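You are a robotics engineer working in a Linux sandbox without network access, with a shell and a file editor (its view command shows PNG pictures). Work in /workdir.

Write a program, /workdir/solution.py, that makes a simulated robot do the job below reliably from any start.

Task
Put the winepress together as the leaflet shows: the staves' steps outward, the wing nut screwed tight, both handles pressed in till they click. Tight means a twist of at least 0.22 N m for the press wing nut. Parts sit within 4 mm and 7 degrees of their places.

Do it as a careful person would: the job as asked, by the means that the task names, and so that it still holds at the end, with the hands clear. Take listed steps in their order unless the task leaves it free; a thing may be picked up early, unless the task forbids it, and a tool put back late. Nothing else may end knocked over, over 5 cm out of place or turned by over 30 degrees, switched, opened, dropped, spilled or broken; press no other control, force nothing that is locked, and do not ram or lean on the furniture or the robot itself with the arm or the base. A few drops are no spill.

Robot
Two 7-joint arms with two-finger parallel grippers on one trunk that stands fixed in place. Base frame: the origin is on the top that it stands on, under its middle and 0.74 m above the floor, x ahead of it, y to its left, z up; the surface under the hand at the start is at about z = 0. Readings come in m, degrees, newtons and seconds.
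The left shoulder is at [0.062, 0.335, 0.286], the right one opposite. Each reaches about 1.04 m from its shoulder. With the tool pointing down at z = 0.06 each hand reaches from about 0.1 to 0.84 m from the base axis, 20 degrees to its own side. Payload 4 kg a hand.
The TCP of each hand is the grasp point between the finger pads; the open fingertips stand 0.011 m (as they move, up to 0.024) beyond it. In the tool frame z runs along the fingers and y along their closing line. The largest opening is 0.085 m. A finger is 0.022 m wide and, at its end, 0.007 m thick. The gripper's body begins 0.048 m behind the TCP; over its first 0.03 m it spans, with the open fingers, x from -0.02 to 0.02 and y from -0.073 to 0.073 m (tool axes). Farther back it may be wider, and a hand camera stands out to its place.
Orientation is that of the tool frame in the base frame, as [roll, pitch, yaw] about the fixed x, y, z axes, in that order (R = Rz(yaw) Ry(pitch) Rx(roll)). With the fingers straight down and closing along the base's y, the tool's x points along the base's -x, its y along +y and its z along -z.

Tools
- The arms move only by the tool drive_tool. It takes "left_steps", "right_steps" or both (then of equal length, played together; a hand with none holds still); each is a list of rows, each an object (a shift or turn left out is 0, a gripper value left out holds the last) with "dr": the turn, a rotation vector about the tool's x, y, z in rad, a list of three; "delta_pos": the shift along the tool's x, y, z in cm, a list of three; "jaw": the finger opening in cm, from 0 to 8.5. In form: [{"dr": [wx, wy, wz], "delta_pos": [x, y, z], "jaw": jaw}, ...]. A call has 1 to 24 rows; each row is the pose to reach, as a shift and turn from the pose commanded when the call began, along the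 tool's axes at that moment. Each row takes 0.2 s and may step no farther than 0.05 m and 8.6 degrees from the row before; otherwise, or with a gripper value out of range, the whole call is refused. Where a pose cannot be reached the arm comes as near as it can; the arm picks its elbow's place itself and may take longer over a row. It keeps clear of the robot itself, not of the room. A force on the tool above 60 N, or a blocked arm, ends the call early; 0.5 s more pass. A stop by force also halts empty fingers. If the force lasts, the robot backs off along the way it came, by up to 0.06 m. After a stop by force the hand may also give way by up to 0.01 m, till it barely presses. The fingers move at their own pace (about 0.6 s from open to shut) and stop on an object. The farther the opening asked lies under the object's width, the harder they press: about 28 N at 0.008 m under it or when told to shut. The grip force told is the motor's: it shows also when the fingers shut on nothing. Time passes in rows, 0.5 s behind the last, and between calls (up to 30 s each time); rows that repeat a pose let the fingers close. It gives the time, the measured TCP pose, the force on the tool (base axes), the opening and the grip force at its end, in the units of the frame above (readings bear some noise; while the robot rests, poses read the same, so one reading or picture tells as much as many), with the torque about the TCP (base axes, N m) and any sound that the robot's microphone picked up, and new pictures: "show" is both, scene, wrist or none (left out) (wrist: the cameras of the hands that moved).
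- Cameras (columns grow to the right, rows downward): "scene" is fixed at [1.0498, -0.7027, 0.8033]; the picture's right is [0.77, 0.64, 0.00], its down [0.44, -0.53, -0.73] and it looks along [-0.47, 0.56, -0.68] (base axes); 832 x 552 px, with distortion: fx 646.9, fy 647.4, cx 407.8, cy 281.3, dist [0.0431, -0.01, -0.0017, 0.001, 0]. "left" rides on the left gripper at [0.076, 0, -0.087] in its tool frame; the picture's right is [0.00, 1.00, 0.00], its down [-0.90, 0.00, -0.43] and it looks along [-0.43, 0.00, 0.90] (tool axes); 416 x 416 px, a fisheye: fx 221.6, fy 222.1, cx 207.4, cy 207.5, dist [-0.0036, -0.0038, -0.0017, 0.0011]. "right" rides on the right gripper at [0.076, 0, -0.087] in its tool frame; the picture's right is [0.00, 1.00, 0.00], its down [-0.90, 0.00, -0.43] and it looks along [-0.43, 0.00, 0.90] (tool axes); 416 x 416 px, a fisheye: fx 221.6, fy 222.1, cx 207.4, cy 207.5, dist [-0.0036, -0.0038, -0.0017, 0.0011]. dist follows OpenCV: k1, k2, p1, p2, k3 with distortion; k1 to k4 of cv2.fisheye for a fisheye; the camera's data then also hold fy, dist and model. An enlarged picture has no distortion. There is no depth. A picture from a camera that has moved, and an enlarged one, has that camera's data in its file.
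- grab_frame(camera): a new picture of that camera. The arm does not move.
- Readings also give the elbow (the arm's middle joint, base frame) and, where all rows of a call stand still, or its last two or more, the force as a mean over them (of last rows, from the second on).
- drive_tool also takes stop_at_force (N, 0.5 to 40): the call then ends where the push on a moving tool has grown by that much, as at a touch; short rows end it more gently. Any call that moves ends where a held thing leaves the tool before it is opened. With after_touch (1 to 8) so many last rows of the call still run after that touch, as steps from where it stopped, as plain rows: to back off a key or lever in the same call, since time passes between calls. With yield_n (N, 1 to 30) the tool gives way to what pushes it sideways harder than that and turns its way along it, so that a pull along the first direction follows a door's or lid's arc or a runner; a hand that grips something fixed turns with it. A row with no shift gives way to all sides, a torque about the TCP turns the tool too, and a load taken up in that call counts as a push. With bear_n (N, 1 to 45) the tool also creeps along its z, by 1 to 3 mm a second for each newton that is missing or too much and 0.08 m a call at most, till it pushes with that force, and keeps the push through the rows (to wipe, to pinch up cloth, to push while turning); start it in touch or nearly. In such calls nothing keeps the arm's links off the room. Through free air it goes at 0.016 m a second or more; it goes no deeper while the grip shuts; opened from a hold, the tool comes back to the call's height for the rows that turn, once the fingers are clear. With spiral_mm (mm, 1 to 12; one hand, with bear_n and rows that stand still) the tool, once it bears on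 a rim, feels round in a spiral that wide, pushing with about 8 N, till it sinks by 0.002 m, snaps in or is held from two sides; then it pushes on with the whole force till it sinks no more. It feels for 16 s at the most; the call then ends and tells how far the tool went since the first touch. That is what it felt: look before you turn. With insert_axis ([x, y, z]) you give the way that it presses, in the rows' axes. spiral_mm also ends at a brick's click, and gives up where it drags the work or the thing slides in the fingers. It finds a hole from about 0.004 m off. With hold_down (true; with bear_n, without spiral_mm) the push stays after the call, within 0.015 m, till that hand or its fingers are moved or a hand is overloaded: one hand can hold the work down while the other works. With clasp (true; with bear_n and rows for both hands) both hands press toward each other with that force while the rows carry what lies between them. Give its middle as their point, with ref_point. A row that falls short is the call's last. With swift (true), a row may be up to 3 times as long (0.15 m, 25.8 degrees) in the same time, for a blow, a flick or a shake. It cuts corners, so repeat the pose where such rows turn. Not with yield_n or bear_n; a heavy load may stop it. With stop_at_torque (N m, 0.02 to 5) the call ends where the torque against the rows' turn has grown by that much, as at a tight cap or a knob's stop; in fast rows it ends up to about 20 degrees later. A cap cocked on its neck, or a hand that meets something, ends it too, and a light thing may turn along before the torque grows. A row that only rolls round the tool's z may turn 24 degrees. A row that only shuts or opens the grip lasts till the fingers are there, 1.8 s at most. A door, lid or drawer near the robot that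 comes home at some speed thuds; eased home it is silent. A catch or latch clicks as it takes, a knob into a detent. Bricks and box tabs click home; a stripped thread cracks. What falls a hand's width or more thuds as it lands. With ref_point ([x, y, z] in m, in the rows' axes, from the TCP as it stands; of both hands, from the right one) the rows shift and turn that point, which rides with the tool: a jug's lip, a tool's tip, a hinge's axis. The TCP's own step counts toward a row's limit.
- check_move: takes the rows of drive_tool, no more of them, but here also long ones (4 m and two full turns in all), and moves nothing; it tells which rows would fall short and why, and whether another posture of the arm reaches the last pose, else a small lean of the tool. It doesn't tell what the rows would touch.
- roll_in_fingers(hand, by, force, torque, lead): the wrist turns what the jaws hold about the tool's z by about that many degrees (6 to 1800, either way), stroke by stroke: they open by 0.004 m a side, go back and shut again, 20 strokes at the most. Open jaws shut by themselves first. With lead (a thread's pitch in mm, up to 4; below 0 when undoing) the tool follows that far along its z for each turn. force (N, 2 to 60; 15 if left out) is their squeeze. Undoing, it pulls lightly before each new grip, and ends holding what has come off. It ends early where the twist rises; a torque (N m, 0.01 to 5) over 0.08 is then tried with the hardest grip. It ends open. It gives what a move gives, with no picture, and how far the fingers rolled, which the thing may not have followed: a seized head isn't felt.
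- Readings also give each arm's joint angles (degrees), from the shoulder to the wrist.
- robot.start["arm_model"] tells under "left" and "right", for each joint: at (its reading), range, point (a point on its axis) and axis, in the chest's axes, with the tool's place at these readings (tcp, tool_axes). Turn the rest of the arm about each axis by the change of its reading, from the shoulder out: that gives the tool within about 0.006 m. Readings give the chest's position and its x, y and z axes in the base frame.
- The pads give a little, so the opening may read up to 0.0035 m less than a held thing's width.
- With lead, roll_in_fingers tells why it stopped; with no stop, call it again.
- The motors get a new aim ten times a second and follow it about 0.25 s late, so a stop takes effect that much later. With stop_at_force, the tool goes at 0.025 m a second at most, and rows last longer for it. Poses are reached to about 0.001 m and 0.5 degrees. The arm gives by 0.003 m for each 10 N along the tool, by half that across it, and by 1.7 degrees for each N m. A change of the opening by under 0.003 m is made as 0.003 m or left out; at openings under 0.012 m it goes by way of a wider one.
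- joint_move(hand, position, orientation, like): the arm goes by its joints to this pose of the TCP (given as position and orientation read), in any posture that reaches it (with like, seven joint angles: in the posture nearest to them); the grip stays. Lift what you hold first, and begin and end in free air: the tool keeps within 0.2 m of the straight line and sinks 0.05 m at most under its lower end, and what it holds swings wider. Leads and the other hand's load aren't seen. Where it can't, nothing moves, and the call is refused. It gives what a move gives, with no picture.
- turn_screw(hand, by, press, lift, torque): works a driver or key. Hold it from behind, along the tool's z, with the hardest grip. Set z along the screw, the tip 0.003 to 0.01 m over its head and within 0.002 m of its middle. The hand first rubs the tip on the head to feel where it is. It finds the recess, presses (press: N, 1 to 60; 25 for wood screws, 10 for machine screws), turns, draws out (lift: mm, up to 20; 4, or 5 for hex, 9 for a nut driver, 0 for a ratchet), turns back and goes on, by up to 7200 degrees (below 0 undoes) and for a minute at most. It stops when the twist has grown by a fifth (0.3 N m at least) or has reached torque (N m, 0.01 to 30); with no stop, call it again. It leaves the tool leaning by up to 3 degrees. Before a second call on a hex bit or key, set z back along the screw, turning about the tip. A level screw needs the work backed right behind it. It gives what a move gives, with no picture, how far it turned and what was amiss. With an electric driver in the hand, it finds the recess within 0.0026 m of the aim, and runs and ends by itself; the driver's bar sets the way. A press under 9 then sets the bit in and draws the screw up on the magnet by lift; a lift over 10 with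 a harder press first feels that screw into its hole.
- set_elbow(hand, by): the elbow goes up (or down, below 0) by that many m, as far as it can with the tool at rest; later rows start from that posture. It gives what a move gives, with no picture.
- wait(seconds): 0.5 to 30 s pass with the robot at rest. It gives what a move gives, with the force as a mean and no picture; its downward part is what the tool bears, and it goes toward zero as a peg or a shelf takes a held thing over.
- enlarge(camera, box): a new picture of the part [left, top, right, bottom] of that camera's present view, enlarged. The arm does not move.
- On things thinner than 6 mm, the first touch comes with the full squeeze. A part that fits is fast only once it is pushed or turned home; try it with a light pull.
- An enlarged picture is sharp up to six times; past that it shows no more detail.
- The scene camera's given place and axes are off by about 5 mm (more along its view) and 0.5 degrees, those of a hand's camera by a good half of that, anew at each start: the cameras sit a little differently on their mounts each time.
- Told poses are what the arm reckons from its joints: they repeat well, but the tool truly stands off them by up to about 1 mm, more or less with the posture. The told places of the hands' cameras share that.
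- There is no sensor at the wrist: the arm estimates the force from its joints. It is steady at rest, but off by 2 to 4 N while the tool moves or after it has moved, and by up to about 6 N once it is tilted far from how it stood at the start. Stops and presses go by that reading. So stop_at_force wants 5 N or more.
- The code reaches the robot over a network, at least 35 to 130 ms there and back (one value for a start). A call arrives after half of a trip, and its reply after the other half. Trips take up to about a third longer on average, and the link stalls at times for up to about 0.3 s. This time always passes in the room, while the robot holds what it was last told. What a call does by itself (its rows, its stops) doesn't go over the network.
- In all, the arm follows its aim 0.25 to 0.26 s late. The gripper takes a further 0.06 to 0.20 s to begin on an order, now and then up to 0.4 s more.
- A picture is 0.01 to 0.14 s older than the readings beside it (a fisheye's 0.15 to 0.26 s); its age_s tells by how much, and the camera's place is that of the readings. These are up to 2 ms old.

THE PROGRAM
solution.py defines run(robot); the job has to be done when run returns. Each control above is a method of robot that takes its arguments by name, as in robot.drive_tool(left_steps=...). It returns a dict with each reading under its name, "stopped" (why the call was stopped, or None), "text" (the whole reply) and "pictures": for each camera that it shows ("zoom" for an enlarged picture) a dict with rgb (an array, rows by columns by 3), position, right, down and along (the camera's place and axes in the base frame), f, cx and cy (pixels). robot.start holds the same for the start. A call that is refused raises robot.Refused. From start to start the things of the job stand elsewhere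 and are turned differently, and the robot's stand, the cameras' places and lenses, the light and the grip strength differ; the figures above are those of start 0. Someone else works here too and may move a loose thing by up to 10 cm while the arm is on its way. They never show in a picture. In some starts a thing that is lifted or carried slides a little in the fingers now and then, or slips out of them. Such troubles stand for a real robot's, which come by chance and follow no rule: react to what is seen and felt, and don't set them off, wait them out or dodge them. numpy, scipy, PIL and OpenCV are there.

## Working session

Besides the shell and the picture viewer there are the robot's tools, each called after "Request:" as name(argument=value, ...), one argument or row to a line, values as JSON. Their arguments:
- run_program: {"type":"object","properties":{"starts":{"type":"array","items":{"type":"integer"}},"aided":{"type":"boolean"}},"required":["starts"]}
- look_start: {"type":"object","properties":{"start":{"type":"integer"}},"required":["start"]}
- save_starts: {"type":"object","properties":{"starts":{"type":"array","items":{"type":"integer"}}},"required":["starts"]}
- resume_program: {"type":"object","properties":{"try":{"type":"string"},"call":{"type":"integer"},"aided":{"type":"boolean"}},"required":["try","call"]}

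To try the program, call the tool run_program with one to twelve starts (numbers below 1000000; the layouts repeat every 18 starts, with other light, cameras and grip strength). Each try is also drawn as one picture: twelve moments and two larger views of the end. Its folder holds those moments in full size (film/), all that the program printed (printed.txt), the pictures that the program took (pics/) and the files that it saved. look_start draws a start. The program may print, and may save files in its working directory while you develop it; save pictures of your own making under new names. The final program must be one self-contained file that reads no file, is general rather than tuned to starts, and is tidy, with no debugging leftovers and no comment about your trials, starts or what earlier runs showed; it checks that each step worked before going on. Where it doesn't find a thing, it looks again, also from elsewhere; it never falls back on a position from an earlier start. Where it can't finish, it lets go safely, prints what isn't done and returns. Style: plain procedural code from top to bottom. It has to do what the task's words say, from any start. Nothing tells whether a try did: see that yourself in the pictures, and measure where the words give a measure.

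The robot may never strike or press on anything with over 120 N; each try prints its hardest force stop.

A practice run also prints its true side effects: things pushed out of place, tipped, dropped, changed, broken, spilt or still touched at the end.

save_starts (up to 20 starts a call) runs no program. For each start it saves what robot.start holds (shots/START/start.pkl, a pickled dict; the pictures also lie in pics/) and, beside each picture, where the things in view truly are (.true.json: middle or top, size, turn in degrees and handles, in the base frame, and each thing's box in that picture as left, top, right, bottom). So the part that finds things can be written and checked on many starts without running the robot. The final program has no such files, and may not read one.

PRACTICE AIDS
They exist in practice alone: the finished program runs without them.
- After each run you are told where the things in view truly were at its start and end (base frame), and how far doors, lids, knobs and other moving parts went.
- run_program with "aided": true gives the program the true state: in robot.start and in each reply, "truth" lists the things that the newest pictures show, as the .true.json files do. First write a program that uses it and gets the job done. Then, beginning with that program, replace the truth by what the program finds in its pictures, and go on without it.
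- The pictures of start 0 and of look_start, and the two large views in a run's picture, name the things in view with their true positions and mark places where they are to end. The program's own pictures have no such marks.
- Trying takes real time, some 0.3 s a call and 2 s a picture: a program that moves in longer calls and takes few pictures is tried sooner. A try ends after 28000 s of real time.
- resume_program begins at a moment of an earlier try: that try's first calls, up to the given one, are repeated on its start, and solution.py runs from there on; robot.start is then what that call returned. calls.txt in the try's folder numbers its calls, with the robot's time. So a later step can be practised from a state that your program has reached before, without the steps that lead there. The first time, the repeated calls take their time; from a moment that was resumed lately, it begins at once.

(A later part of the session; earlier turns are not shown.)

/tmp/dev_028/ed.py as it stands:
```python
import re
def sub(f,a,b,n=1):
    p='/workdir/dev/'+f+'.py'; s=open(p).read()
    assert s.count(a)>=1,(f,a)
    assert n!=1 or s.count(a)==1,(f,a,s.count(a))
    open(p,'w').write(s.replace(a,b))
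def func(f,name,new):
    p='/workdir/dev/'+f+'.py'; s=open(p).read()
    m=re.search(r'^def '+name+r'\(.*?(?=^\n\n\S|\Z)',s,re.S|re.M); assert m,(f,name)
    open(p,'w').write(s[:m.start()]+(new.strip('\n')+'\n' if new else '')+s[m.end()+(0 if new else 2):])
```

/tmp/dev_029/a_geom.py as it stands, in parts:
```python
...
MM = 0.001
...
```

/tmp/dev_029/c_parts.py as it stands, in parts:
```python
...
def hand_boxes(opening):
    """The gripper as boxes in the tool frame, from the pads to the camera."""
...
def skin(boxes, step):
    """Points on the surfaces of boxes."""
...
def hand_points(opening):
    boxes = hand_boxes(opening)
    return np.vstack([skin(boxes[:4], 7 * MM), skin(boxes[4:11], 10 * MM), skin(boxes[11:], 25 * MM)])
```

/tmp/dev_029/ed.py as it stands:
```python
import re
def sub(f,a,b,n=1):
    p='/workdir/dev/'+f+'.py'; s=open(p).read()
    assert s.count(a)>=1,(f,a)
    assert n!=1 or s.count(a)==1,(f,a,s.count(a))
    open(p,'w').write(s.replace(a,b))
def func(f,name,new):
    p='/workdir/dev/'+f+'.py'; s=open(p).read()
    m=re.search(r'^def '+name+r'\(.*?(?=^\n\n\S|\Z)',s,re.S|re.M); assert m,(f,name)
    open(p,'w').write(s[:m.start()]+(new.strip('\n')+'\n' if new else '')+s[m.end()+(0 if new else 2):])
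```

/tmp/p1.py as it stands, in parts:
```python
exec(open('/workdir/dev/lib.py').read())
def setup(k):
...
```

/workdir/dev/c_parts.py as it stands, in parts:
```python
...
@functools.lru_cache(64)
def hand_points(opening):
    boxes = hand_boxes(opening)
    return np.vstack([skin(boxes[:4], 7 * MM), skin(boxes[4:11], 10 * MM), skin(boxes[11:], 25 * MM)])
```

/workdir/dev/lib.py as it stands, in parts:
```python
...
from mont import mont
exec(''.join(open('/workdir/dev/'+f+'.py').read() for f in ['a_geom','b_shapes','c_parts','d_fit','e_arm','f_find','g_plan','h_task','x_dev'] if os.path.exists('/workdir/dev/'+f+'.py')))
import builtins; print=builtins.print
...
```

```bash
cd /workdir; export OMP_NUM_THREADS=1 OPENBLAS_NUM_THREADS=1; mkdir -p /tmp/dev_pre && cp dev/*.py /tmp/dev_pre/; sed "s#'/workdir/dev/'+f#'/tmp/dev_pre/'+f#g" dev/lib.py > /tmp/lib_pre.py; sed 's#/workdir/dev/lib.py#/tmp/lib_pre.py#' /tmp/p1.py > /tmp/p1_pre.py
cat > /tmp/e6.py <<'E'
exec(open('/workdir/dev/ed.py').read())
sub('c_parts','''def hand_points(opening):
    boxes = hand_boxes(opening)
    return np.vstack([skin(boxes[:4], 7 * MM), skin(boxes[4:11], 10 * MM), skin(boxes[11:], 25 * MM)])''','''def hand_points(opening):
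    """Points on the gripper's surface, with a margin round the wrist and the camera."""
    boxes = hand_boxes(opening)
    rear = [dict(solid, reach=solid['reach'] + 4 * MM) for solid in boxes[11:]]
    return np.vstack([skin(boxes[:4], 7 * MM), skin(boxes[4:11], 10 * MM), skin(rear, 15 * MM)])''')
E
python3 /tmp/e6.py; (timeout 570 python3 /tmp/p1_pre.py 0 1 2 3 4 5 6 7 8 9 10 11 13 14 16 17 > /tmp/a.txt 2>&1 &); timeout 570 python3 /tmp/p1.py 0 1 2 3 4 5 6 7 8 9 10 11 13 14 16 17 > /tmp/b.txt 2>&1; paste -d'\n' /tmp/a.txt /tmp/b.txt | sed 's/askew:\[[^]]*\]//'
```

```text
0  r1.5 r1.4 r1.4 r1.4 r1.4 r1.4 r1.4 r1.4 r1.5 r1.5 wi:l0.9 na:l0.7 pl:r0.3 bl:r0.2 bl:r0.3 co:r0.8 nu:l0.5 ha:l2.8/L39,45 ha:r4.0/L29,52 10
0  r1.5 r1.4 r1.4 r1.4 r1.4 r1.4 r1.4 r1.4 r1.5 r1.5 wi:l0.9 na:l0.7 pl:r0.3 bl:r0.2 bl:r0.3 co:r0.8 nu:l0.5 ha:l2.8/L39,45 ha:r4.0/L29,52 11
1  r1.5 r1.5 r1.4 r1.4 r1.4 r1.4 r1.4 r1.4 r1.5 r1.5 wi:l0.6 na:l0.4 pl:r0.3 bl:r0.2 bl:r1.1/L4,12 co:r0.7 nu:l0.5 ha:l3.1/L30,52 ha:l3.1/L39,45/c0.6 9
1  r1.5 r1.5 r1.4 r1.4 r1.4 r1.4 r1.4 r1.4 r1.5 r1.5 wi:l0.6 na:l0.4 pl:r0.3 bl:r0.2 bl:r1.1/L4,12 co:r0.7 nu:l0.5 ha:l3.1/L30,52 ha:l3.1/L39,45/c0.6 10
2  r1.4 r1.4 r1.4 r1.4 r1.4 r1.4 r1.4 r1.4 r1.4 r1.5 wi:l0.8 na:l0.6 pl:r0.4 bl:r0.3 bl:r0.5/L13,0 co:l2.7 nu:l0.3 ha:l0.2 ha:l0.3 12
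2  r1.4 r1.4 r1.4 r1.4 r1.4 r1.4 r1.4 r1.4 r1.4 r1.5 wi:l0.8 na:l0.6 pl:r0.4 bl:r0.3 bl:r0.5/L13,0 co:l2.7 nu:l0.3 ha:l0.2 ha:l0.3 13
3  r1.5 r1.4 r1.4 r1.4 r1.4 r1.4 r1.4 r1.4 r1.5 r1.5 wi:l0.8 na:l0.6 pl:r0.3 bl:r0.2 bl:r0.3 co:l2.7 nu:l0.5 ha:l4.3/L2,9R ha:r3.1/L39,45 ha:l4.9R ha:l2.8/L39,45 125
3  r1.5 r1.4 r1.4 r1.4 r1.4 r1.4 r1.4 r1.4 r1.5 r1.5 wi:l0.8 na:l0.6 pl:r0.3 bl:r0.2 bl:r0.3 co:l2.7 nu:l0.5 ha:l4.3/L2,9R ha:r3.1/L32,52 ha:l4.9R ha:l2.8/L39,45 139
4  r2.4/L12,12/w24 r2.6/L24,24 r1.9/L12,12 r2.0/L12,12 r1.6 r1.5 r1.4 r1.5 r1.5 r1.9 wi:l0.8 na:l0.6 pl:r1.2 bl:r0.8 bl:r0.8 co:r1.2 nu:l0.6/L11,0 ha:l0.2 ha:l4.2R ha:r3.0/L32,52 43
4  r2.4/L12,12/w24 r2.6/L24,24 r1.9/L12,12 r2.0/L12,12 r1.6 r1.5 r1.4 r1.5 r1.5 r1.9 wi:l0.8 na:l0.6 pl:r1.2 bl:r0.8 bl:r0.8 co:r1.2 nu:l0.6/L11,0 ha:l0.2 ha:l4.2R ha:r3.1/L32,52 55
5  r1.9 r1.9 r1.5 r1.5 r1.4 r1.4 r1.4 r1.4 r1.5 r1.5 wi:l0.8 na:l0.6 pl:r0.4 bl:r0.3 bl:r0.3 co:r1.0 nu:l0.6 ha:l3.1/L47,38 ha:l3.6/L40,45 9
5  r1.9 r1.9 r1.5 r1.5 r1.4 r1.4 r1.4 r1.4 r1.5 r1.5 wi:l0.8 na:l0.6 pl:r0.4 bl:r0.3 bl:r0.3 co:r1.0 nu:l0.6 ha:l3.1/L47,38 ha:l3.6/L40,45 10
6  r1.5 r1.4 r1.4 r1.4 r1.4 r1.4 r1.4 r1.4 r1.5 r1.5 wi:l0.9 na:l0.6 pl:r0.3 bl:r0.2 bl:r0.3 co:r0.8 nu:l0.5 ha:l3.2/L30,52 ha:l3.6R ha:r2.9/L39,45 53
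6  r1.5 r1.4 r1.4 r1.4 r1.4 r1.4 r1.4 r1.4 r1.5 r1.5 wi:l0.9 na:l0.6 pl:r0.3 bl:r0.2 bl:r0.3 co:r0.8 nu:l0.5 ha:l3.2/L30,52 ha:l3.6R ha:r3.0/L39,45 61
7  r1.5 r1.4 r1.4 r1.4 r1.4 r1.4 r1.4 r1.4 r1.4 r1.5 wi:l0.8 na:l0.9 pl:r0.4 bl:r0.4 bl:r0.4 co:r1.8 nu:l0.5/L7,0 ha:l2.7/L46,37 ha:l3.8/L7,6R ha:r2.8/L46,37 36
7  r1.5 r1.4 r1.4 r1.4 r1.4 r1.4 r1.4 r1.4 r1.4 r1.5 wi:l0.8 na:l0.9 pl:r0.4 bl:r0.4 bl:r0.4 co:r1.8 nu:l0.5/L7,0 ha:l2.7/L46,37 ha:l3.8/L7,6R ha:r2.8/L46,37 44
8  r1.8 r1.7 r1.5 r1.4 r1.4 r1.4 r1.4 r1.4 r1.5 r1.5 wi:l0.6 na:l0.7 pl:r0.3 bl:r0.3 bl:r0.3 co:r0.8 nu:l0.4 ha:l3.9/L29,52 ha:l4.6/L2,6R ha:l2.9/L31,52 39
8  r1.8 r1.7 r1.5 r1.4 r1.4 r1.4 r1.4 r1.4 r1.5 r1.5 wi:l0.6 na:l0.7 pl:r0.3 bl:r0.3 bl:r0.3 co:r0.8 nu:l0.4 ha:l3.9/L29,52 ha:l4.6/L2,6R ha:l2.9/L31,52 48
9  r1.5 r1.4 r1.4 r1.4 r1.4 r1.4 r1.4 r1.4 r1.4 r1.5 wi:l0.8 na:l0.6 pl:r0.3 bl:r0.3 bl:r1.2/L6,12 co:r0.8 nu:l0.5/L11,0 ha:l0.2 ha:l3.7R ha:l2.8/L46,37 42
9  r1.5 r1.4 r1.4 r1.4 r1.4 r1.4 r1.4 r1.4 r1.4 r1.5 wi:l0.8 na:l0.6 pl:r0.3 bl:r0.3 bl:r1.2/L6,12 co:r0.8 nu:l0.5/L11,0 ha:l0.2 ha:l3.7R ha:l2.8/L46,37 52
10  r1.5 r1.4 r1.4 r1.4 r1.4 r1.4 r1.4 r1.4 r1.4 r1.5 wi:l0.9 na:l1.0/L12,12 pl:r0.3 bl:r0.3 bl:r0.6/L14,0 co:r1.1 nu:l0.6 ha:l0.2 ha:l1.1/L12,12 10
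10  r1.5 r1.4 r1.4 r1.4 r1.4 r1.4 r1.4 r1.4 r1.4 r1.5 wi:l0.9 na:l1.0/L12,12 pl:r0.3 bl:r0.3 bl:r0.6/L14,0 co:r1.1 nu:l0.6 ha:l0.2 ha:l1.1/L12,12 10
11  r1.5 r1.4 r1.4 r1.4 r1.4 r1.4 r1.4 r1.4 r1.5 r1.5 wi:l0.6 na:l0.3 pl:r0.3 bl:r0.3 bl:r0.3 co:r0.9 nu:l0.5 ha:l2.7/L46,37 ha:l4.3R ha:r2.9/L39,45 35
11  r1.5 r1.4 r1.4 r1.4 r1.4 r1.4 r1.4 r1.4 r1.5 r1.5 wi:l0.6 na:l0.3 pl:r0.3 bl:r0.3 bl:r0.3 co:r0.9 nu:l0.5 ha:l2.7/L46,37 ha:l4.3R ha:r2.9/L39,45 40
13  r1.6 r1.6 r1.4 r1.4 r1.4 r1.4 r1.4 r1.4 r1.5 r1.5 wi:l0.7 na:l0.6 pl:r0.3 bl:r0.2 bl:r0.2 co:r0.9 nu:l1.4/L23,12 ha:l0.4 ha:l2.7/L32,52 8
13  r1.6 r1.6 r1.4 r1.4 r1.4 r1.4 r1.4 r1.4 r1.5 r1.5 wi:l0.7 na:l0.6 pl:r0.3 bl:r0.2 bl:r0.2 co:r0.9 nu:l1.4/L23,12 ha:l0.4 ha:l2.7/L32,52 8
14  r1.5 r1.4 r1.4 r1.4 r1.4 r1.4 r1.4 r1.4 r1.5 r1.5 wi:l0.6 na:l0.6 pl:r0.3 bl:r0.3 bl:r0.3 co:r1.2 nu:l0.6/L7,0 ha:l2.7/L39,45 ha:l3.9/L31,52 9
14  r1.5 r1.4 r1.4 r1.4 r1.4 r1.4 r1.4 r1.4 r1.5 r1.5 wi:l0.6 na:l0.6 pl:r0.3 bl:r0.3 bl:r0.3 co:r1.2 nu:l0.6/L7,0 ha:l2.7/L39,45 ha:l3.9/L31,52 11
16  r2.0 r1.9 r1.5 r1.5 r1.4 r1.4 r1.4 r1.4 r1.4 r1.6 wi:l0.9 na:l0.6 pl:r0.4 bl:r0.3 bl:r0.3 co:r0.8 nu:l0.6/L9,0 ha:l2.6/L46,38 ha:l3.0/L47,38 7
16  r2.0 r1.9 r1.5 r1.5 r1.4 r1.4 r1.4 r1.4 r1.4 r1.6 wi:l0.9 na:l0.6 pl:r0.4 bl:r0.3 bl:r0.3 co:r0.8 nu:l0.6/L9,0 ha:l2.6/L46,38 ha:l3.0/L47,38 8
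17  r1.8 r1.8 r1.5 r1.4 r1.4 r1.4 r1.4 r1.4 r1.4 r1.5 wi:l0.9 na:l0.6 pl:r0.3 bl:r0.3 bl:r0.2 co:l2.4 nu:l0.4 ha:l3.1/L45,38 ha:l3.9/L55,30/c1.0 8
17  r1.8 r1.8 r1.5 r1.4 r1.4 r1.4 r1.4 r1.4 r1.4 r1.5 wi:l0.9 na:l0.6 pl:r0.3 bl:r0.3 bl:r0.2 co:l2.5 nu:l0.4 ha:l3.1/L45,38 ha:l3.9/L55,30/c1.0 9
```

```bash
cd /workdir; awk 'length>120 {print FILENAME":"FNR": "$0}' dev/[a-h]_*.py
```

```text
dev/e_arm.py:254:     picture = act('enlarge', camera=camera, box=[int(v) for v in np.r_[middle - half, middle + half]])['pictures']['zoom']
dev/f_find.py:57:     """Prepares a view for matching round middle: its edge maps, to be laid on level planes where no solids hide them."""
dev/f_find.py:232:     views = [view for view in views if np.allclose(view['told'][:3, 3], UNTOUCHED[view['camera']]['told'][:3, 3], atol=0.01)]
dev/g_plan.py:60:                         shallow = (rise / 0.012 + abs(slant)) * SHALLOW_COST.get(kind, 1) if erect(body) else rise / 0.012
dev/g_plan.py:115:             cost += 3 * sum(distance(start[:3, 3], p[:3, 3]) < 0.015 and start[:3, 2] @ p[:3, 2] > 0.95 for p in BOTCHED)
dev/h_task.py:317:     poses = [start @ frame(Z * a * NUT_PITCH / (2 * np.pi), turn(Z * a)) for a in np.arange(step, angle + DEG / 2, step)]
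```

```bash
cd /workdir; ls; ls dev; cat dev/mk; wc -l dev/?_*.py; awk 'length>120{print FILENAME":"FNR": "$0}' dev/[a-h]_*.py
```

```text
dev
pics
runs
shots
solution.py
start0
a_geom.py
an.py
b_shapes.py
ba.py
base.py
big.pkl
build.py
c_parts.py
cal0.pkl
cal1.pkl
cals.pkl
d_fit.py
e_arm.py
ed.py
f_find.py
g_plan.py
h_task.py
lib.py
m1.py
m2.py
m3.py
meas.py
mk
mont.py
rect.py
s1.pkl
s2.pkl
s3.pkl
s4.pkl
s5.pkl
s6.pkl
s7.pkl
slides
sm
world0.pkl
world1.pkl
world10.pkl
world11.pkl
world13.pkl
world14.pkl
world16.pkl
world17.pkl
world2.pkl
world3.pkl
world4.pkl
world5.pkl
world6.pkl
world7.pkl
world8.pkl
world9.pkl
x1.py
x10.py
x11.py
x12.py
x2.py
x3.py
x4.py
x5.py
x6.py
x7.py
x8.py
x9.py
x_dev.py
y_log.py
z_drop.py
#!/bin/bash
cd /workdir
if [ "$1" = final ]; then python3 dev/build.py a_geom b_shapes c_parts d_fit e_arm f_find g_plan h_task
else python3 dev/build.py a_geom b_shapes c_parts d_fit e_arm f_find g_plan h_task x_dev y_log $EXTRA
[ -n "$1" ] && echo "RESUME='/workdir/runs/$1.pkl'" >> solution.py; fi
python3 -m pyflakes solution.py 2>/dev/null | head; true
    90 dev/a_geom.py
   138 dev/b_shapes.py
   153 dev/c_parts.py
   208 dev/d_fit.py
   260 dev/e_arm.py
   581 dev/f_find.py
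   257 dev/g_plan.py
   454 dev/h_task.py
    32 dev/x_dev.py
    94 dev/y_log.py
    41 dev/z_drop.py
  2308 total
dev/e_arm.py:254:     picture = act('enlarge', camera=camera, box=[int(v) for v in np.r_[middle - half, middle + half]])['pictures']['zoom']
dev/f_find.py:57:     """Prepares a view for matching round middle: its edge maps, to be laid on level planes where no solids hide them."""
dev/f_find.py:232:     views = [view for view in views if np.allclose(view['told'][:3, 3], UNTOUCHED[view['camera']]['told'][:3, 3], atol=0.01)]
dev/g_plan.py:60:                         shallow = (rise / 0.012 + abs(slant)) * SHALLOW_COST.get(kind, 1) if erect(body) else rise / 0.012
dev/g_plan.py:115:             cost += 3 * sum(distance(start[:3, 3], p[:3, 3]) < 0.015 and start[:3, 2] @ p[:3, 2] > 0.95 for p in BOTCHED)
dev/h_task.py:317:     poses = [start @ frame(Z * a * NUT_PITCH / (2 * np.pi), turn(Z * a)) for a in np.arange(step, angle + DEG / 2, step)]
```

```bash
cd /workdir; cat dev/a_geom.py dev/b_shapes.py dev/c_parts.py
```

```text
"""Assembles the winepress kit: staves, hoops, plate, blocks, collar, wing nut and handles.

Lengths are in metres, angles in radians unless a name says degrees, poses are 4 x 4 matrices.
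Parts are found by matching edge models of them to the camera pictures.
"""
import functools
import re

import cv2
import numpy as np
from scipy.spatial.transform import Rotation

X, Y, Z = np.eye(3)
MM = 0.001
DEG = np.pi / 180


# ---------------------------------------------------------------- poses

def frame(position=(0, 0, 0), rotation=None):
    pose = np.eye(4)
    pose[:3, 3] = position
    if rotation is not None:
        pose[:3, :3] = rotation
    return pose


def turn(vector):
    return Rotation.from_rotvec(np.asarray(vector, float)).as_matrix()


def turn_vector(rotation):
    return Rotation.from_matrix(rotation[:3, :3]).as_rotvec()


def upright(position, yaw=0.0):
    return frame(position, turn(Z * yaw))


def inverse(pose):
    return frame(-pose[:3, :3].T @ pose[:3, 3], pose[:3, :3].T)


def carry(pose, points):
    return np.asarray(points, float) @ pose[:3, :3].T + pose[:3, 3]


def shifted(pose, shift):
    return frame(pose[:3, 3] + shift, pose[:3, :3])


def unit(vector):
    vector = np.asarray(vector, float)
    return vector / np.maximum(np.linalg.norm(vector, axis=-1, keepdims=True), 1e-12)


def wrap(angle, period=2 * np.pi):
    return (angle + period / 2) % period - period / 2


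def heading(vector):
    return float(np.arctan2(vector[1], vector[0]))


def level(angle):
    return np.array([np.cos(angle), np.sin(angle), 0.0])


def yaw_of(pose):
    return heading(pose[:3, 0])


def angle_between(a, b):
    return float(np.arccos(np.clip(unit(a) @ unit(b), -1, 1)))


def tilt_of(pose):
    return angle_between(pose[:3, 2], Z)


def swing(a, b):
    """The shortest turn that takes direction a to direction b."""
    axis = np.cross(a, b)
    if np.linalg.norm(axis) < 1e-9:
        axis = np.cross(a, X if abs(unit(a)[0]) < 0.9 else Y)
    return turn(unit(axis) * angle_between(a, b))


def distance(a, b):
    return float(np.linalg.norm(np.asarray(a) - np.asarray(b)))


# ---------------------------------------------------------------- edge models
# A model holds edge samples (point and tangent), turned profiles whose outline depends on the
# view, and convex solids that hide what is behind them. Its sizes are given in millimetres.

def line(a, b, step=3.0):
    a, b = np.array(a, float), np.array(b, float)
    count = max(1, int(round(distance(a, b) / step)) - 1)
    points = a + np.outer(np.arange(1, count + 1) / (count + 1), b - a)
    return np.hstack([points * MM, np.tile(unit(b - a), (count, 1))])


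def path(points, step=3.0):
    return np.vstack([line(a, b, step) for a, b in zip(points[:-1], points[1:])])


def rectangle(x0, x1, y0, y1, z, step=3.0):
    return path([(x0, y0, z), (x1, y0, z), (x1, y1, z), (x0, y1, z), (x0, y0, z)], step)


def circle(radius, z, count, x=0.0):
    a = (np.arange(count) + 0.5) * 2 * np.pi / count
    points = np.column_stack([x + radius * np.cos(a), radius * np.sin(a), np.full(count, z)])
    return np.hstack([points * MM, np.column_stack([-np.sin(a), np.cos(a), 0 * a])])


def spun(edges, angle):
    return np.hstack([edges[:, :3] @ turn(Z * angle).T, edges[:, 3:] @ turn(Z * angle).T])


def box(x0, x1, y0, y1, z0, z1, pose=np.eye(4)):
    middle = np.array([x0 + x1, y0 + y1, z0 + z1]) * MM / 2
    half = np.abs([x1 - x0, y1 - y0, z1 - z0]) * MM / 2
    return dict(middle=carry(pose, middle), normals=np.vstack([pose[:3, :3].T, -pose[:3, :3].T]),
                reach=np.tile(half, 2), radius=np.linalg.norm(half))


def drum(radius, z0, z1, pose=np.eye(4), sides=16):
    normals = np.array([level(2 * np.pi * k / sides) for k in range(sides)] + [Z, -Z])
    side = radius * MM * np.cos(np.pi / sides)
    half = abs(z1 - z0) * MM / 2
    return dict(middle=carry(pose, Z * (z0 + z1) * MM / 2), normals=normals @ pose[:3, :3].T,
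                reach=np.array([side] * sides + [half, half]), radius=np.hypot(radius * MM, half))


def ring_wall(inner, outer, z0, z1, pieces=20):
    half = inner * np.tan(np.pi / pieces)
    far = np.sqrt(outer ** 2 - half ** 2)
    return [box(inner, far, -half, half, z0, z1, upright((0, 0, 0), 2 * np.pi * k / pieces))
            for k in range(pieces)]


def make_model(edges, solids, profiles=()):
    """profiles: pairs of (radius, height) points of a surface turned about the part's z."""
    rows = []
    for (r0, z0), (r1, z1) in profiles:
        samples = line((r0, 0, z0), (r1, 0, z1), 2.5)
        rows.append(samples[:, [0, 2, 3, 5]])
    edges = np.vstack(edges)
    turned = np.vstack(rows) if rows else np.zeros((0, 4))
    points = np.vstack([edges[:, :3]] + [circle(r / MM, z / MM, 8)[:, :3] for r, z in turned[:, :2]])
    middle = (points.min(0) + points.max(0)) / 2
    return dict(edges=edges, turned=turned, solids=list(solids), points=points, middle=middle,
                radius=np.linalg.norm(points - middle, axis=1).max())


def outline(model, eye):
    """Edge samples of a model as seen from eye, both in the part's own frame."""
    r, z, dr, dz = model['turned'].T
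    if len(r) == 0:
        return model['edges']
    cosine = (r + (eye[2] - z) * dr / dz) / max(np.hypot(eye[0], eye[1]), 1e-9)
    keep = np.abs(cosine) < 0.9
    r, z, dr, dz, cosine = r[keep], z[keep], dr[keep], dz[keep], cosine[keep]
    rows = [model['edges']]
    for side in (1, -1):
        a = heading(eye) + side * np.arccos(cosine)
        rows.append(np.column_stack([r * np.cos(a), r * np.sin(a), z, dr * np.cos(a), dr * np.sin(a), dz]))
    return np.vstack(rows)


def placed(solids, pose):
    return [dict(s, middle=carry(pose, s['middle']), normals=s['normals'] @ pose[:3, :3].T) for s in solids]


def joined(model, part, pose):
    """A model with a part fixed to it at a pose."""
    rotation = pose[:3, :3]
    edges = np.hstack([carry(pose, part['edges'][:, :3]), part['edges'][:, 3:] @ rotation.T])
    both = dict(model, edges=np.vstack([model['edges'], edges]), solids=model['solids'] + placed(part['solids'], pose),
                points=np.vstack([model['points'], carry(pose, part['points'])]))
    if np.hypot(*pose[:2, 3]) < 2 * MM:
        both['turned'] = np.vstack([model['turned'], part['turned'] + (0, pose[2, 3], 0, 0)])
    both['radius'] = np.linalg.norm(both['points'] - model['middle'], axis=1).max()
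    return both


def hidden(points, eye, solids, slack=0.4 * MM):
    """Which points have a solid, shrunk by slack, between them and the eye."""
    covered = np.zeros(len(points), bool)
    if not solids or not len(points):
        return covered
    rays = points - eye
    length = np.linalg.norm(rays, axis=1)
    rays = rays / length[:, None]
    middles = np.array([s['middle'] for s in solids]) - eye
    radii = np.array([s['radius'] for s in solids]) - min(slack, 0)
    along = rays @ middles.T
    near = ((middles ** 2).sum(1) - along ** 2 < radii ** 2) & (along < length[:, None] + radii)
    for k in np.flatnonzero(near.any(0)):
        solid, index = solids[k], np.flatnonzero(near[:, k] & ~covered)
        slope = rays[index] @ solid['normals'].T
        slope[np.abs(slope) < 1e-9] = 1e-9
        cut = (solid['reach'] - slack + solid['normals'] @ middles[k]) / slope
        enter = np.where(slope < 0, cut, 0).max(1)
        leave = np.where(slope > 0, cut, length[index, None]).min(1)
        covered[index[enter < np.minimum(leave, length[index])]] = True
    return covered


def gap(points, solids, most=0.03):
    """How near the points come to the solids, up to most; below 0 they are inside one."""
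    if not solids:
        return most
    middles = np.array([s['middle'] for s in solids])
    outside = np.maximum(0, np.maximum(points.min(0) - middles, middles - points.max(0)))
    bounds = np.linalg.norm(outside, axis=1) - [s['radius'] for s in solids]
    for k in np.argsort(bounds):
        if bounds[k] > most:
            break
        solid = solids[k]
        beyond = (points - solid['middle']) @ solid['normals'].T - solid['reach']
        least = beyond.max(1).min()
        if 0 < least < most and len(solid['reach']) == 6:
            least = np.linalg.norm(np.maximum(beyond, 0), axis=1).min()
        most = min(most, least)
    return most


# ---------------------------------------------------------------- the kit and the hand
# A part's origin is the middle of its underside; a handle's is the tip of its peg.

SOCKET_RADIUS, SOCKET_FLOOR, SOCKET_TOP, SPINDLE_TOP = 55.45 * MM, 36 * MM, 54.3 * MM, 176.4 * MM
STAVE_TOP, MAT_TOP = 136 * MM, 8 * MM
HOLDERS = [(x, 56 * k) for x in (55, 125) for k in range(-2, 3)]
NAME = dict(stave='stave', wide='wide hoop', narrow='narrow hoop', plate='press plate', block='press block',
            collar='thrust collar', nut='wing nut', handle='handle')
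HANDLE_PROFILE = [(4.3, 0), (4.9, 1.5), (4.9, 11.2), (8.9, 11.8), (8.2, 17), (10.5, 31), (11, 44), (7.8, 51.5)]


def stand_model():
    socket = np.vstack([rectangle(46.8, 64.1, -12.1, 12.1, 54.3, 4),
                        path([(50, -15.4, 54.3), (67.6, -15.4, 54.3), (67.6, 15.4, 54.3), (50, 15.4, 54.3)], 4)])
    edges = [circle(89.8, 48.4, 80), circle(86, 48.4, 80), circle(5.1, 176.4, 12)]
    solids = [drum(6.55, 54, 175), drum(49, 36, 54.3, sides=10), drum(88, 25, 36)]
    for k in range(10):
        place = upright((0, 0, 0), k * 36 * DEG)
        edges.append(spun(socket, k * 36 * DEG))
        solids += [box(64.3, 67.6, -15.4, 15.4, 36, 54.3, place), box(46.8, 67.6, 12.3, 15.4, 36, 54.3, place),
                   box(46.8, 67.6, -15.4, -12.3, 36, 54.3, place)]
    return make_model(edges, solids + ring_wall(86, 90.5, 30, 48.4), [((6.55, 57), (6.55, 171))])


def spout_model():
    return make_model([circle(5.3, 14, 14)], [drum(5.3, -4, 14)], [((5.3, -1), (5.3, 15))])


def stave_model():
    side = [(-8.5, 0), (8.5, 0), (8.5, 39.8), (5.2, 39.8), (5.2, 78), (2.25, 78), (2.25, 92.5),
            (-1.8, 100), (-8.5, 100), (-8.5, 0)]
    edges = [path([(x, y, z) for x, z in side], 2.5) for y in (-12, 12)]
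    edges += [line((x, -12, z), (x, 12, z), 2.5) for x, z in side[:-1]]
    return make_model(edges, [box(-8.5, x, -12, 12, 0, z) for x, z in side[2:8:2] + [side[7]]])


def walls(x0, x1, y0, y1, high):
    return ([box(x0 * s, x1 * s, -y1, y1, 0, high) for s in (1, -1)]
            + [box(-x1, x1, y0 * s, y1 * s, 0, high) for s in (1, -1)])


def holder_model():
    return make_model([rectangle(-14, 14, -17.5, 17.5, 10, 7)], walls(9.6, 14, 13, 17.5, 10))


def cup_model():
    return dict(block_model(11, 9.5, 5.75), solids=walls(5, 11, 5, 11, 9.5))


def hoop_model(inner, outer, tip, half, high):
    lug = np.vstack([path([(outer + 1, -half, z), (tip, -half, z), (tip, half, z), (outer + 1, half, z)], 2)
                     for z in (0, high)])
    edges = [circle(r, z, 80) for r in (inner, outer) for z in (0, 14)] + [lug, spun(lug, np.pi)]
    lugs = [box(s * (inner + 1), s * tip, -half, half, 0, high) for s in (1, -1)]
    return make_model(edges, ring_wall(inner, outer, 0, 14, 30) + lugs)


def plate_model():
    edges = [circle(44, 12.6, 70), circle(44, 0, 70), circle(15, 45, 30), circle(6.9, 45, 20)]
    return make_model(edges, [drum(44, 0, 12.6), drum(15, 0, 45)], [((15, 14), (15, 45))])


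def block_model(half, high, hole):
    edges = [rectangle(-half, half, -half, half, z, 2.5) for z in (0, high)] + [circle(hole, high, 20)]
    edges += [line((i * half, j * half, 0), (i * half, j * half, high), 2.5) for i in (1, -1) for j in (1, -1)]
    return make_model(edges, [box(-half, half, -half, half, 0, high)])


def collar_model():
    return make_model([circle(19, 9, 50), circle(19, 0, 50), circle(8, 9, 24)], [drum(19, 0, 9)])


def nut_model():
    arm = np.vstack([path([(14, -9.65, z), (57.6, -9.65, z), (57.6, 9.65, z), (14, 9.65, z)], 2.5)
                     for z in (0, 15.8)] + [circle(5.1, 15.8, 16, 46)])
    edges = [arm, spun(arm, np.pi), circle(16, 18, 40), circle(6.6, 18, 20), circle(16, 0, 40)]
    return make_model(edges, [box(-57.6, 57.6, -9.65, 9.65, 0, 15.8), drum(16, 0, 18)], [((16, 0), (16, 18))])


def handle_model():
    edges = [circle(4.3, 0, 10), circle(8.9, 11.5, 20), circle(7.8, 51.5, 18)]
    solids = [drum(4.6, 0, 12), drum(8.2, 11.5, 51), drum(10.2, 30, 45)]
    pieces = list(zip(HANDLE_PROFILE[:-1], HANDLE_PROFILE[1:]))
    return make_model(edges, solids, pieces[1:2] + pieces[3:])


def mat_model(long, wide, fixture, places):
    mat = make_model([rectangle(-long, long, -wide, wide, 8, 8)], [box(-long, long, -wide, wide, -20, 8)])
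    for x, y in places:
        mat = joined(mat, fixture, frame((x * MM, y * MM, MAT_TOP)))
    return mat


def leaflet_model():
    sheet = path([(0, -208, 10), (0, 208, 10), (-152, 208, 261), (-152, -208, 261), (0, -208, 10)], 10)
    foot = [line((-15, y, 3), (-185, y, 3), 10) for y in (-208, 208)]
    slope = frame((0, 0, 10 * MM), turn(Y * -np.arctan2(152, 251)))
    return make_model([sheet] + foot, [box(-8, 0, -208, 208, 0, 294, slope), box(-190, 0, -208, 208, -20, 3)])


def tub_model():
    edges = [line((-115, s * 84, 70), (115, s * 84, 70), 8) for s in (1, -1)]
    edges += [line((s * 133, -66, 70), (s * 133, 66, 70), 8) for s in (1, -1)]
    return make_model(edges, [box(-133, 133, -84, 84, 0, 70), box(-110, 110, -70, 70, 0, 100)])


MODEL = dict(stand=stand_model(), spout=spout_model(), stave=stave_model(), plate=plate_model(),
             wide=hoop_model(63.9, 66.35, 86.7, 6.7, 13.4), narrow=hoop_model(60.8, 63.6, 83.3, 6.9, 14),
             block=block_model(21.75, 25, 7.45), collar=collar_model(), nut=nut_model(), handle=handle_model(),
             rack=mat_model(163, 139, holder_model(), HOLDERS),
             mat=mat_model(163, 148.5, cup_model(), [(-56, -105), (-121, -105)]),
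             leaflet=leaflet_model(), tub=tub_model())


def fingertip(opening):
    """How far the fingertips stand beyond the TCP."""
    return 12 * MM + 0.93 * (np.sqrt((57.15 * MM) ** 2 - (opening / 2 - 4.9 * MM) ** 2) - 43.05 * MM)


def hand_boxes(opening):
    """The gripper as boxes in the tool frame, from the pads to the camera."""
    u, t = opening / 2 / MM, fingertip(opening) / MM
    boxes = [box(-x, x, s * y0, s * y1, z0, z1) for x, y0, y1, z0, z1 in
             ((11, u, u + 6.5, t - 37.5, t), (8, u + 6.5, u + 13, t - 42, t - 6)) for s in (1, -1)]
    pins = np.array([(0, 12.7, -72), (0, u + 7.5, t - 43), (0, u + 26, t - 49), (0, 62 + 0.12 * u, -63 - 0.57 * u)])
    for side in (pins, pins * (1, -1, 1)):
        for a, b, x in zip(side[:-1], side[1:], (18, 15, 14)):
            boxes.append(box(-x, x, -7, 7, -4, distance(a, b) + 4, frame(a * MM, swing(Z, b - a))))
    return boxes + [box(-19, 19, -43, 43, -100, -47), box(-36, 36, -36, 36, -200, -100),
                    box(-42, 42, -42, 42, -340, -200), box(-56, -36, -17, 17, -118, -80),
                    box(35, 84, -45, 45, -162, -140), box(62, 99, -15, 15, -116, -80)]


def skin(boxes, step):
    """Points on the surfaces of boxes."""
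    points = []
    for solid in boxes:
        axes = [np.linspace(-half, half, 2 + int(2 * half / step)) for half in solid['reach'][:3]]
        grid = np.stack(np.meshgrid(*axes, indexing='ij'), -1)
        outer = np.ones(grid.shape[:3], bool)
        outer[1:-1, 1:-1, 1:-1] = False
        points.append(solid['middle'] + grid[outer] @ solid['normals'][:3])
    return np.vstack(points)


@functools.lru_cache(64)
def hand_points(opening):
    """Points on the gripper's surface, with a margin round the wrist and the camera."""
    boxes = hand_boxes(opening)
    rear = [dict(solid, reach=solid['reach'] + 4 * MM) for solid in boxes[11:]]
    return np.vstack([skin(boxes[:4], 7 * MM), skin(boxes[4:11], 10 * MM), skin(rear, 15 * MM)])
```

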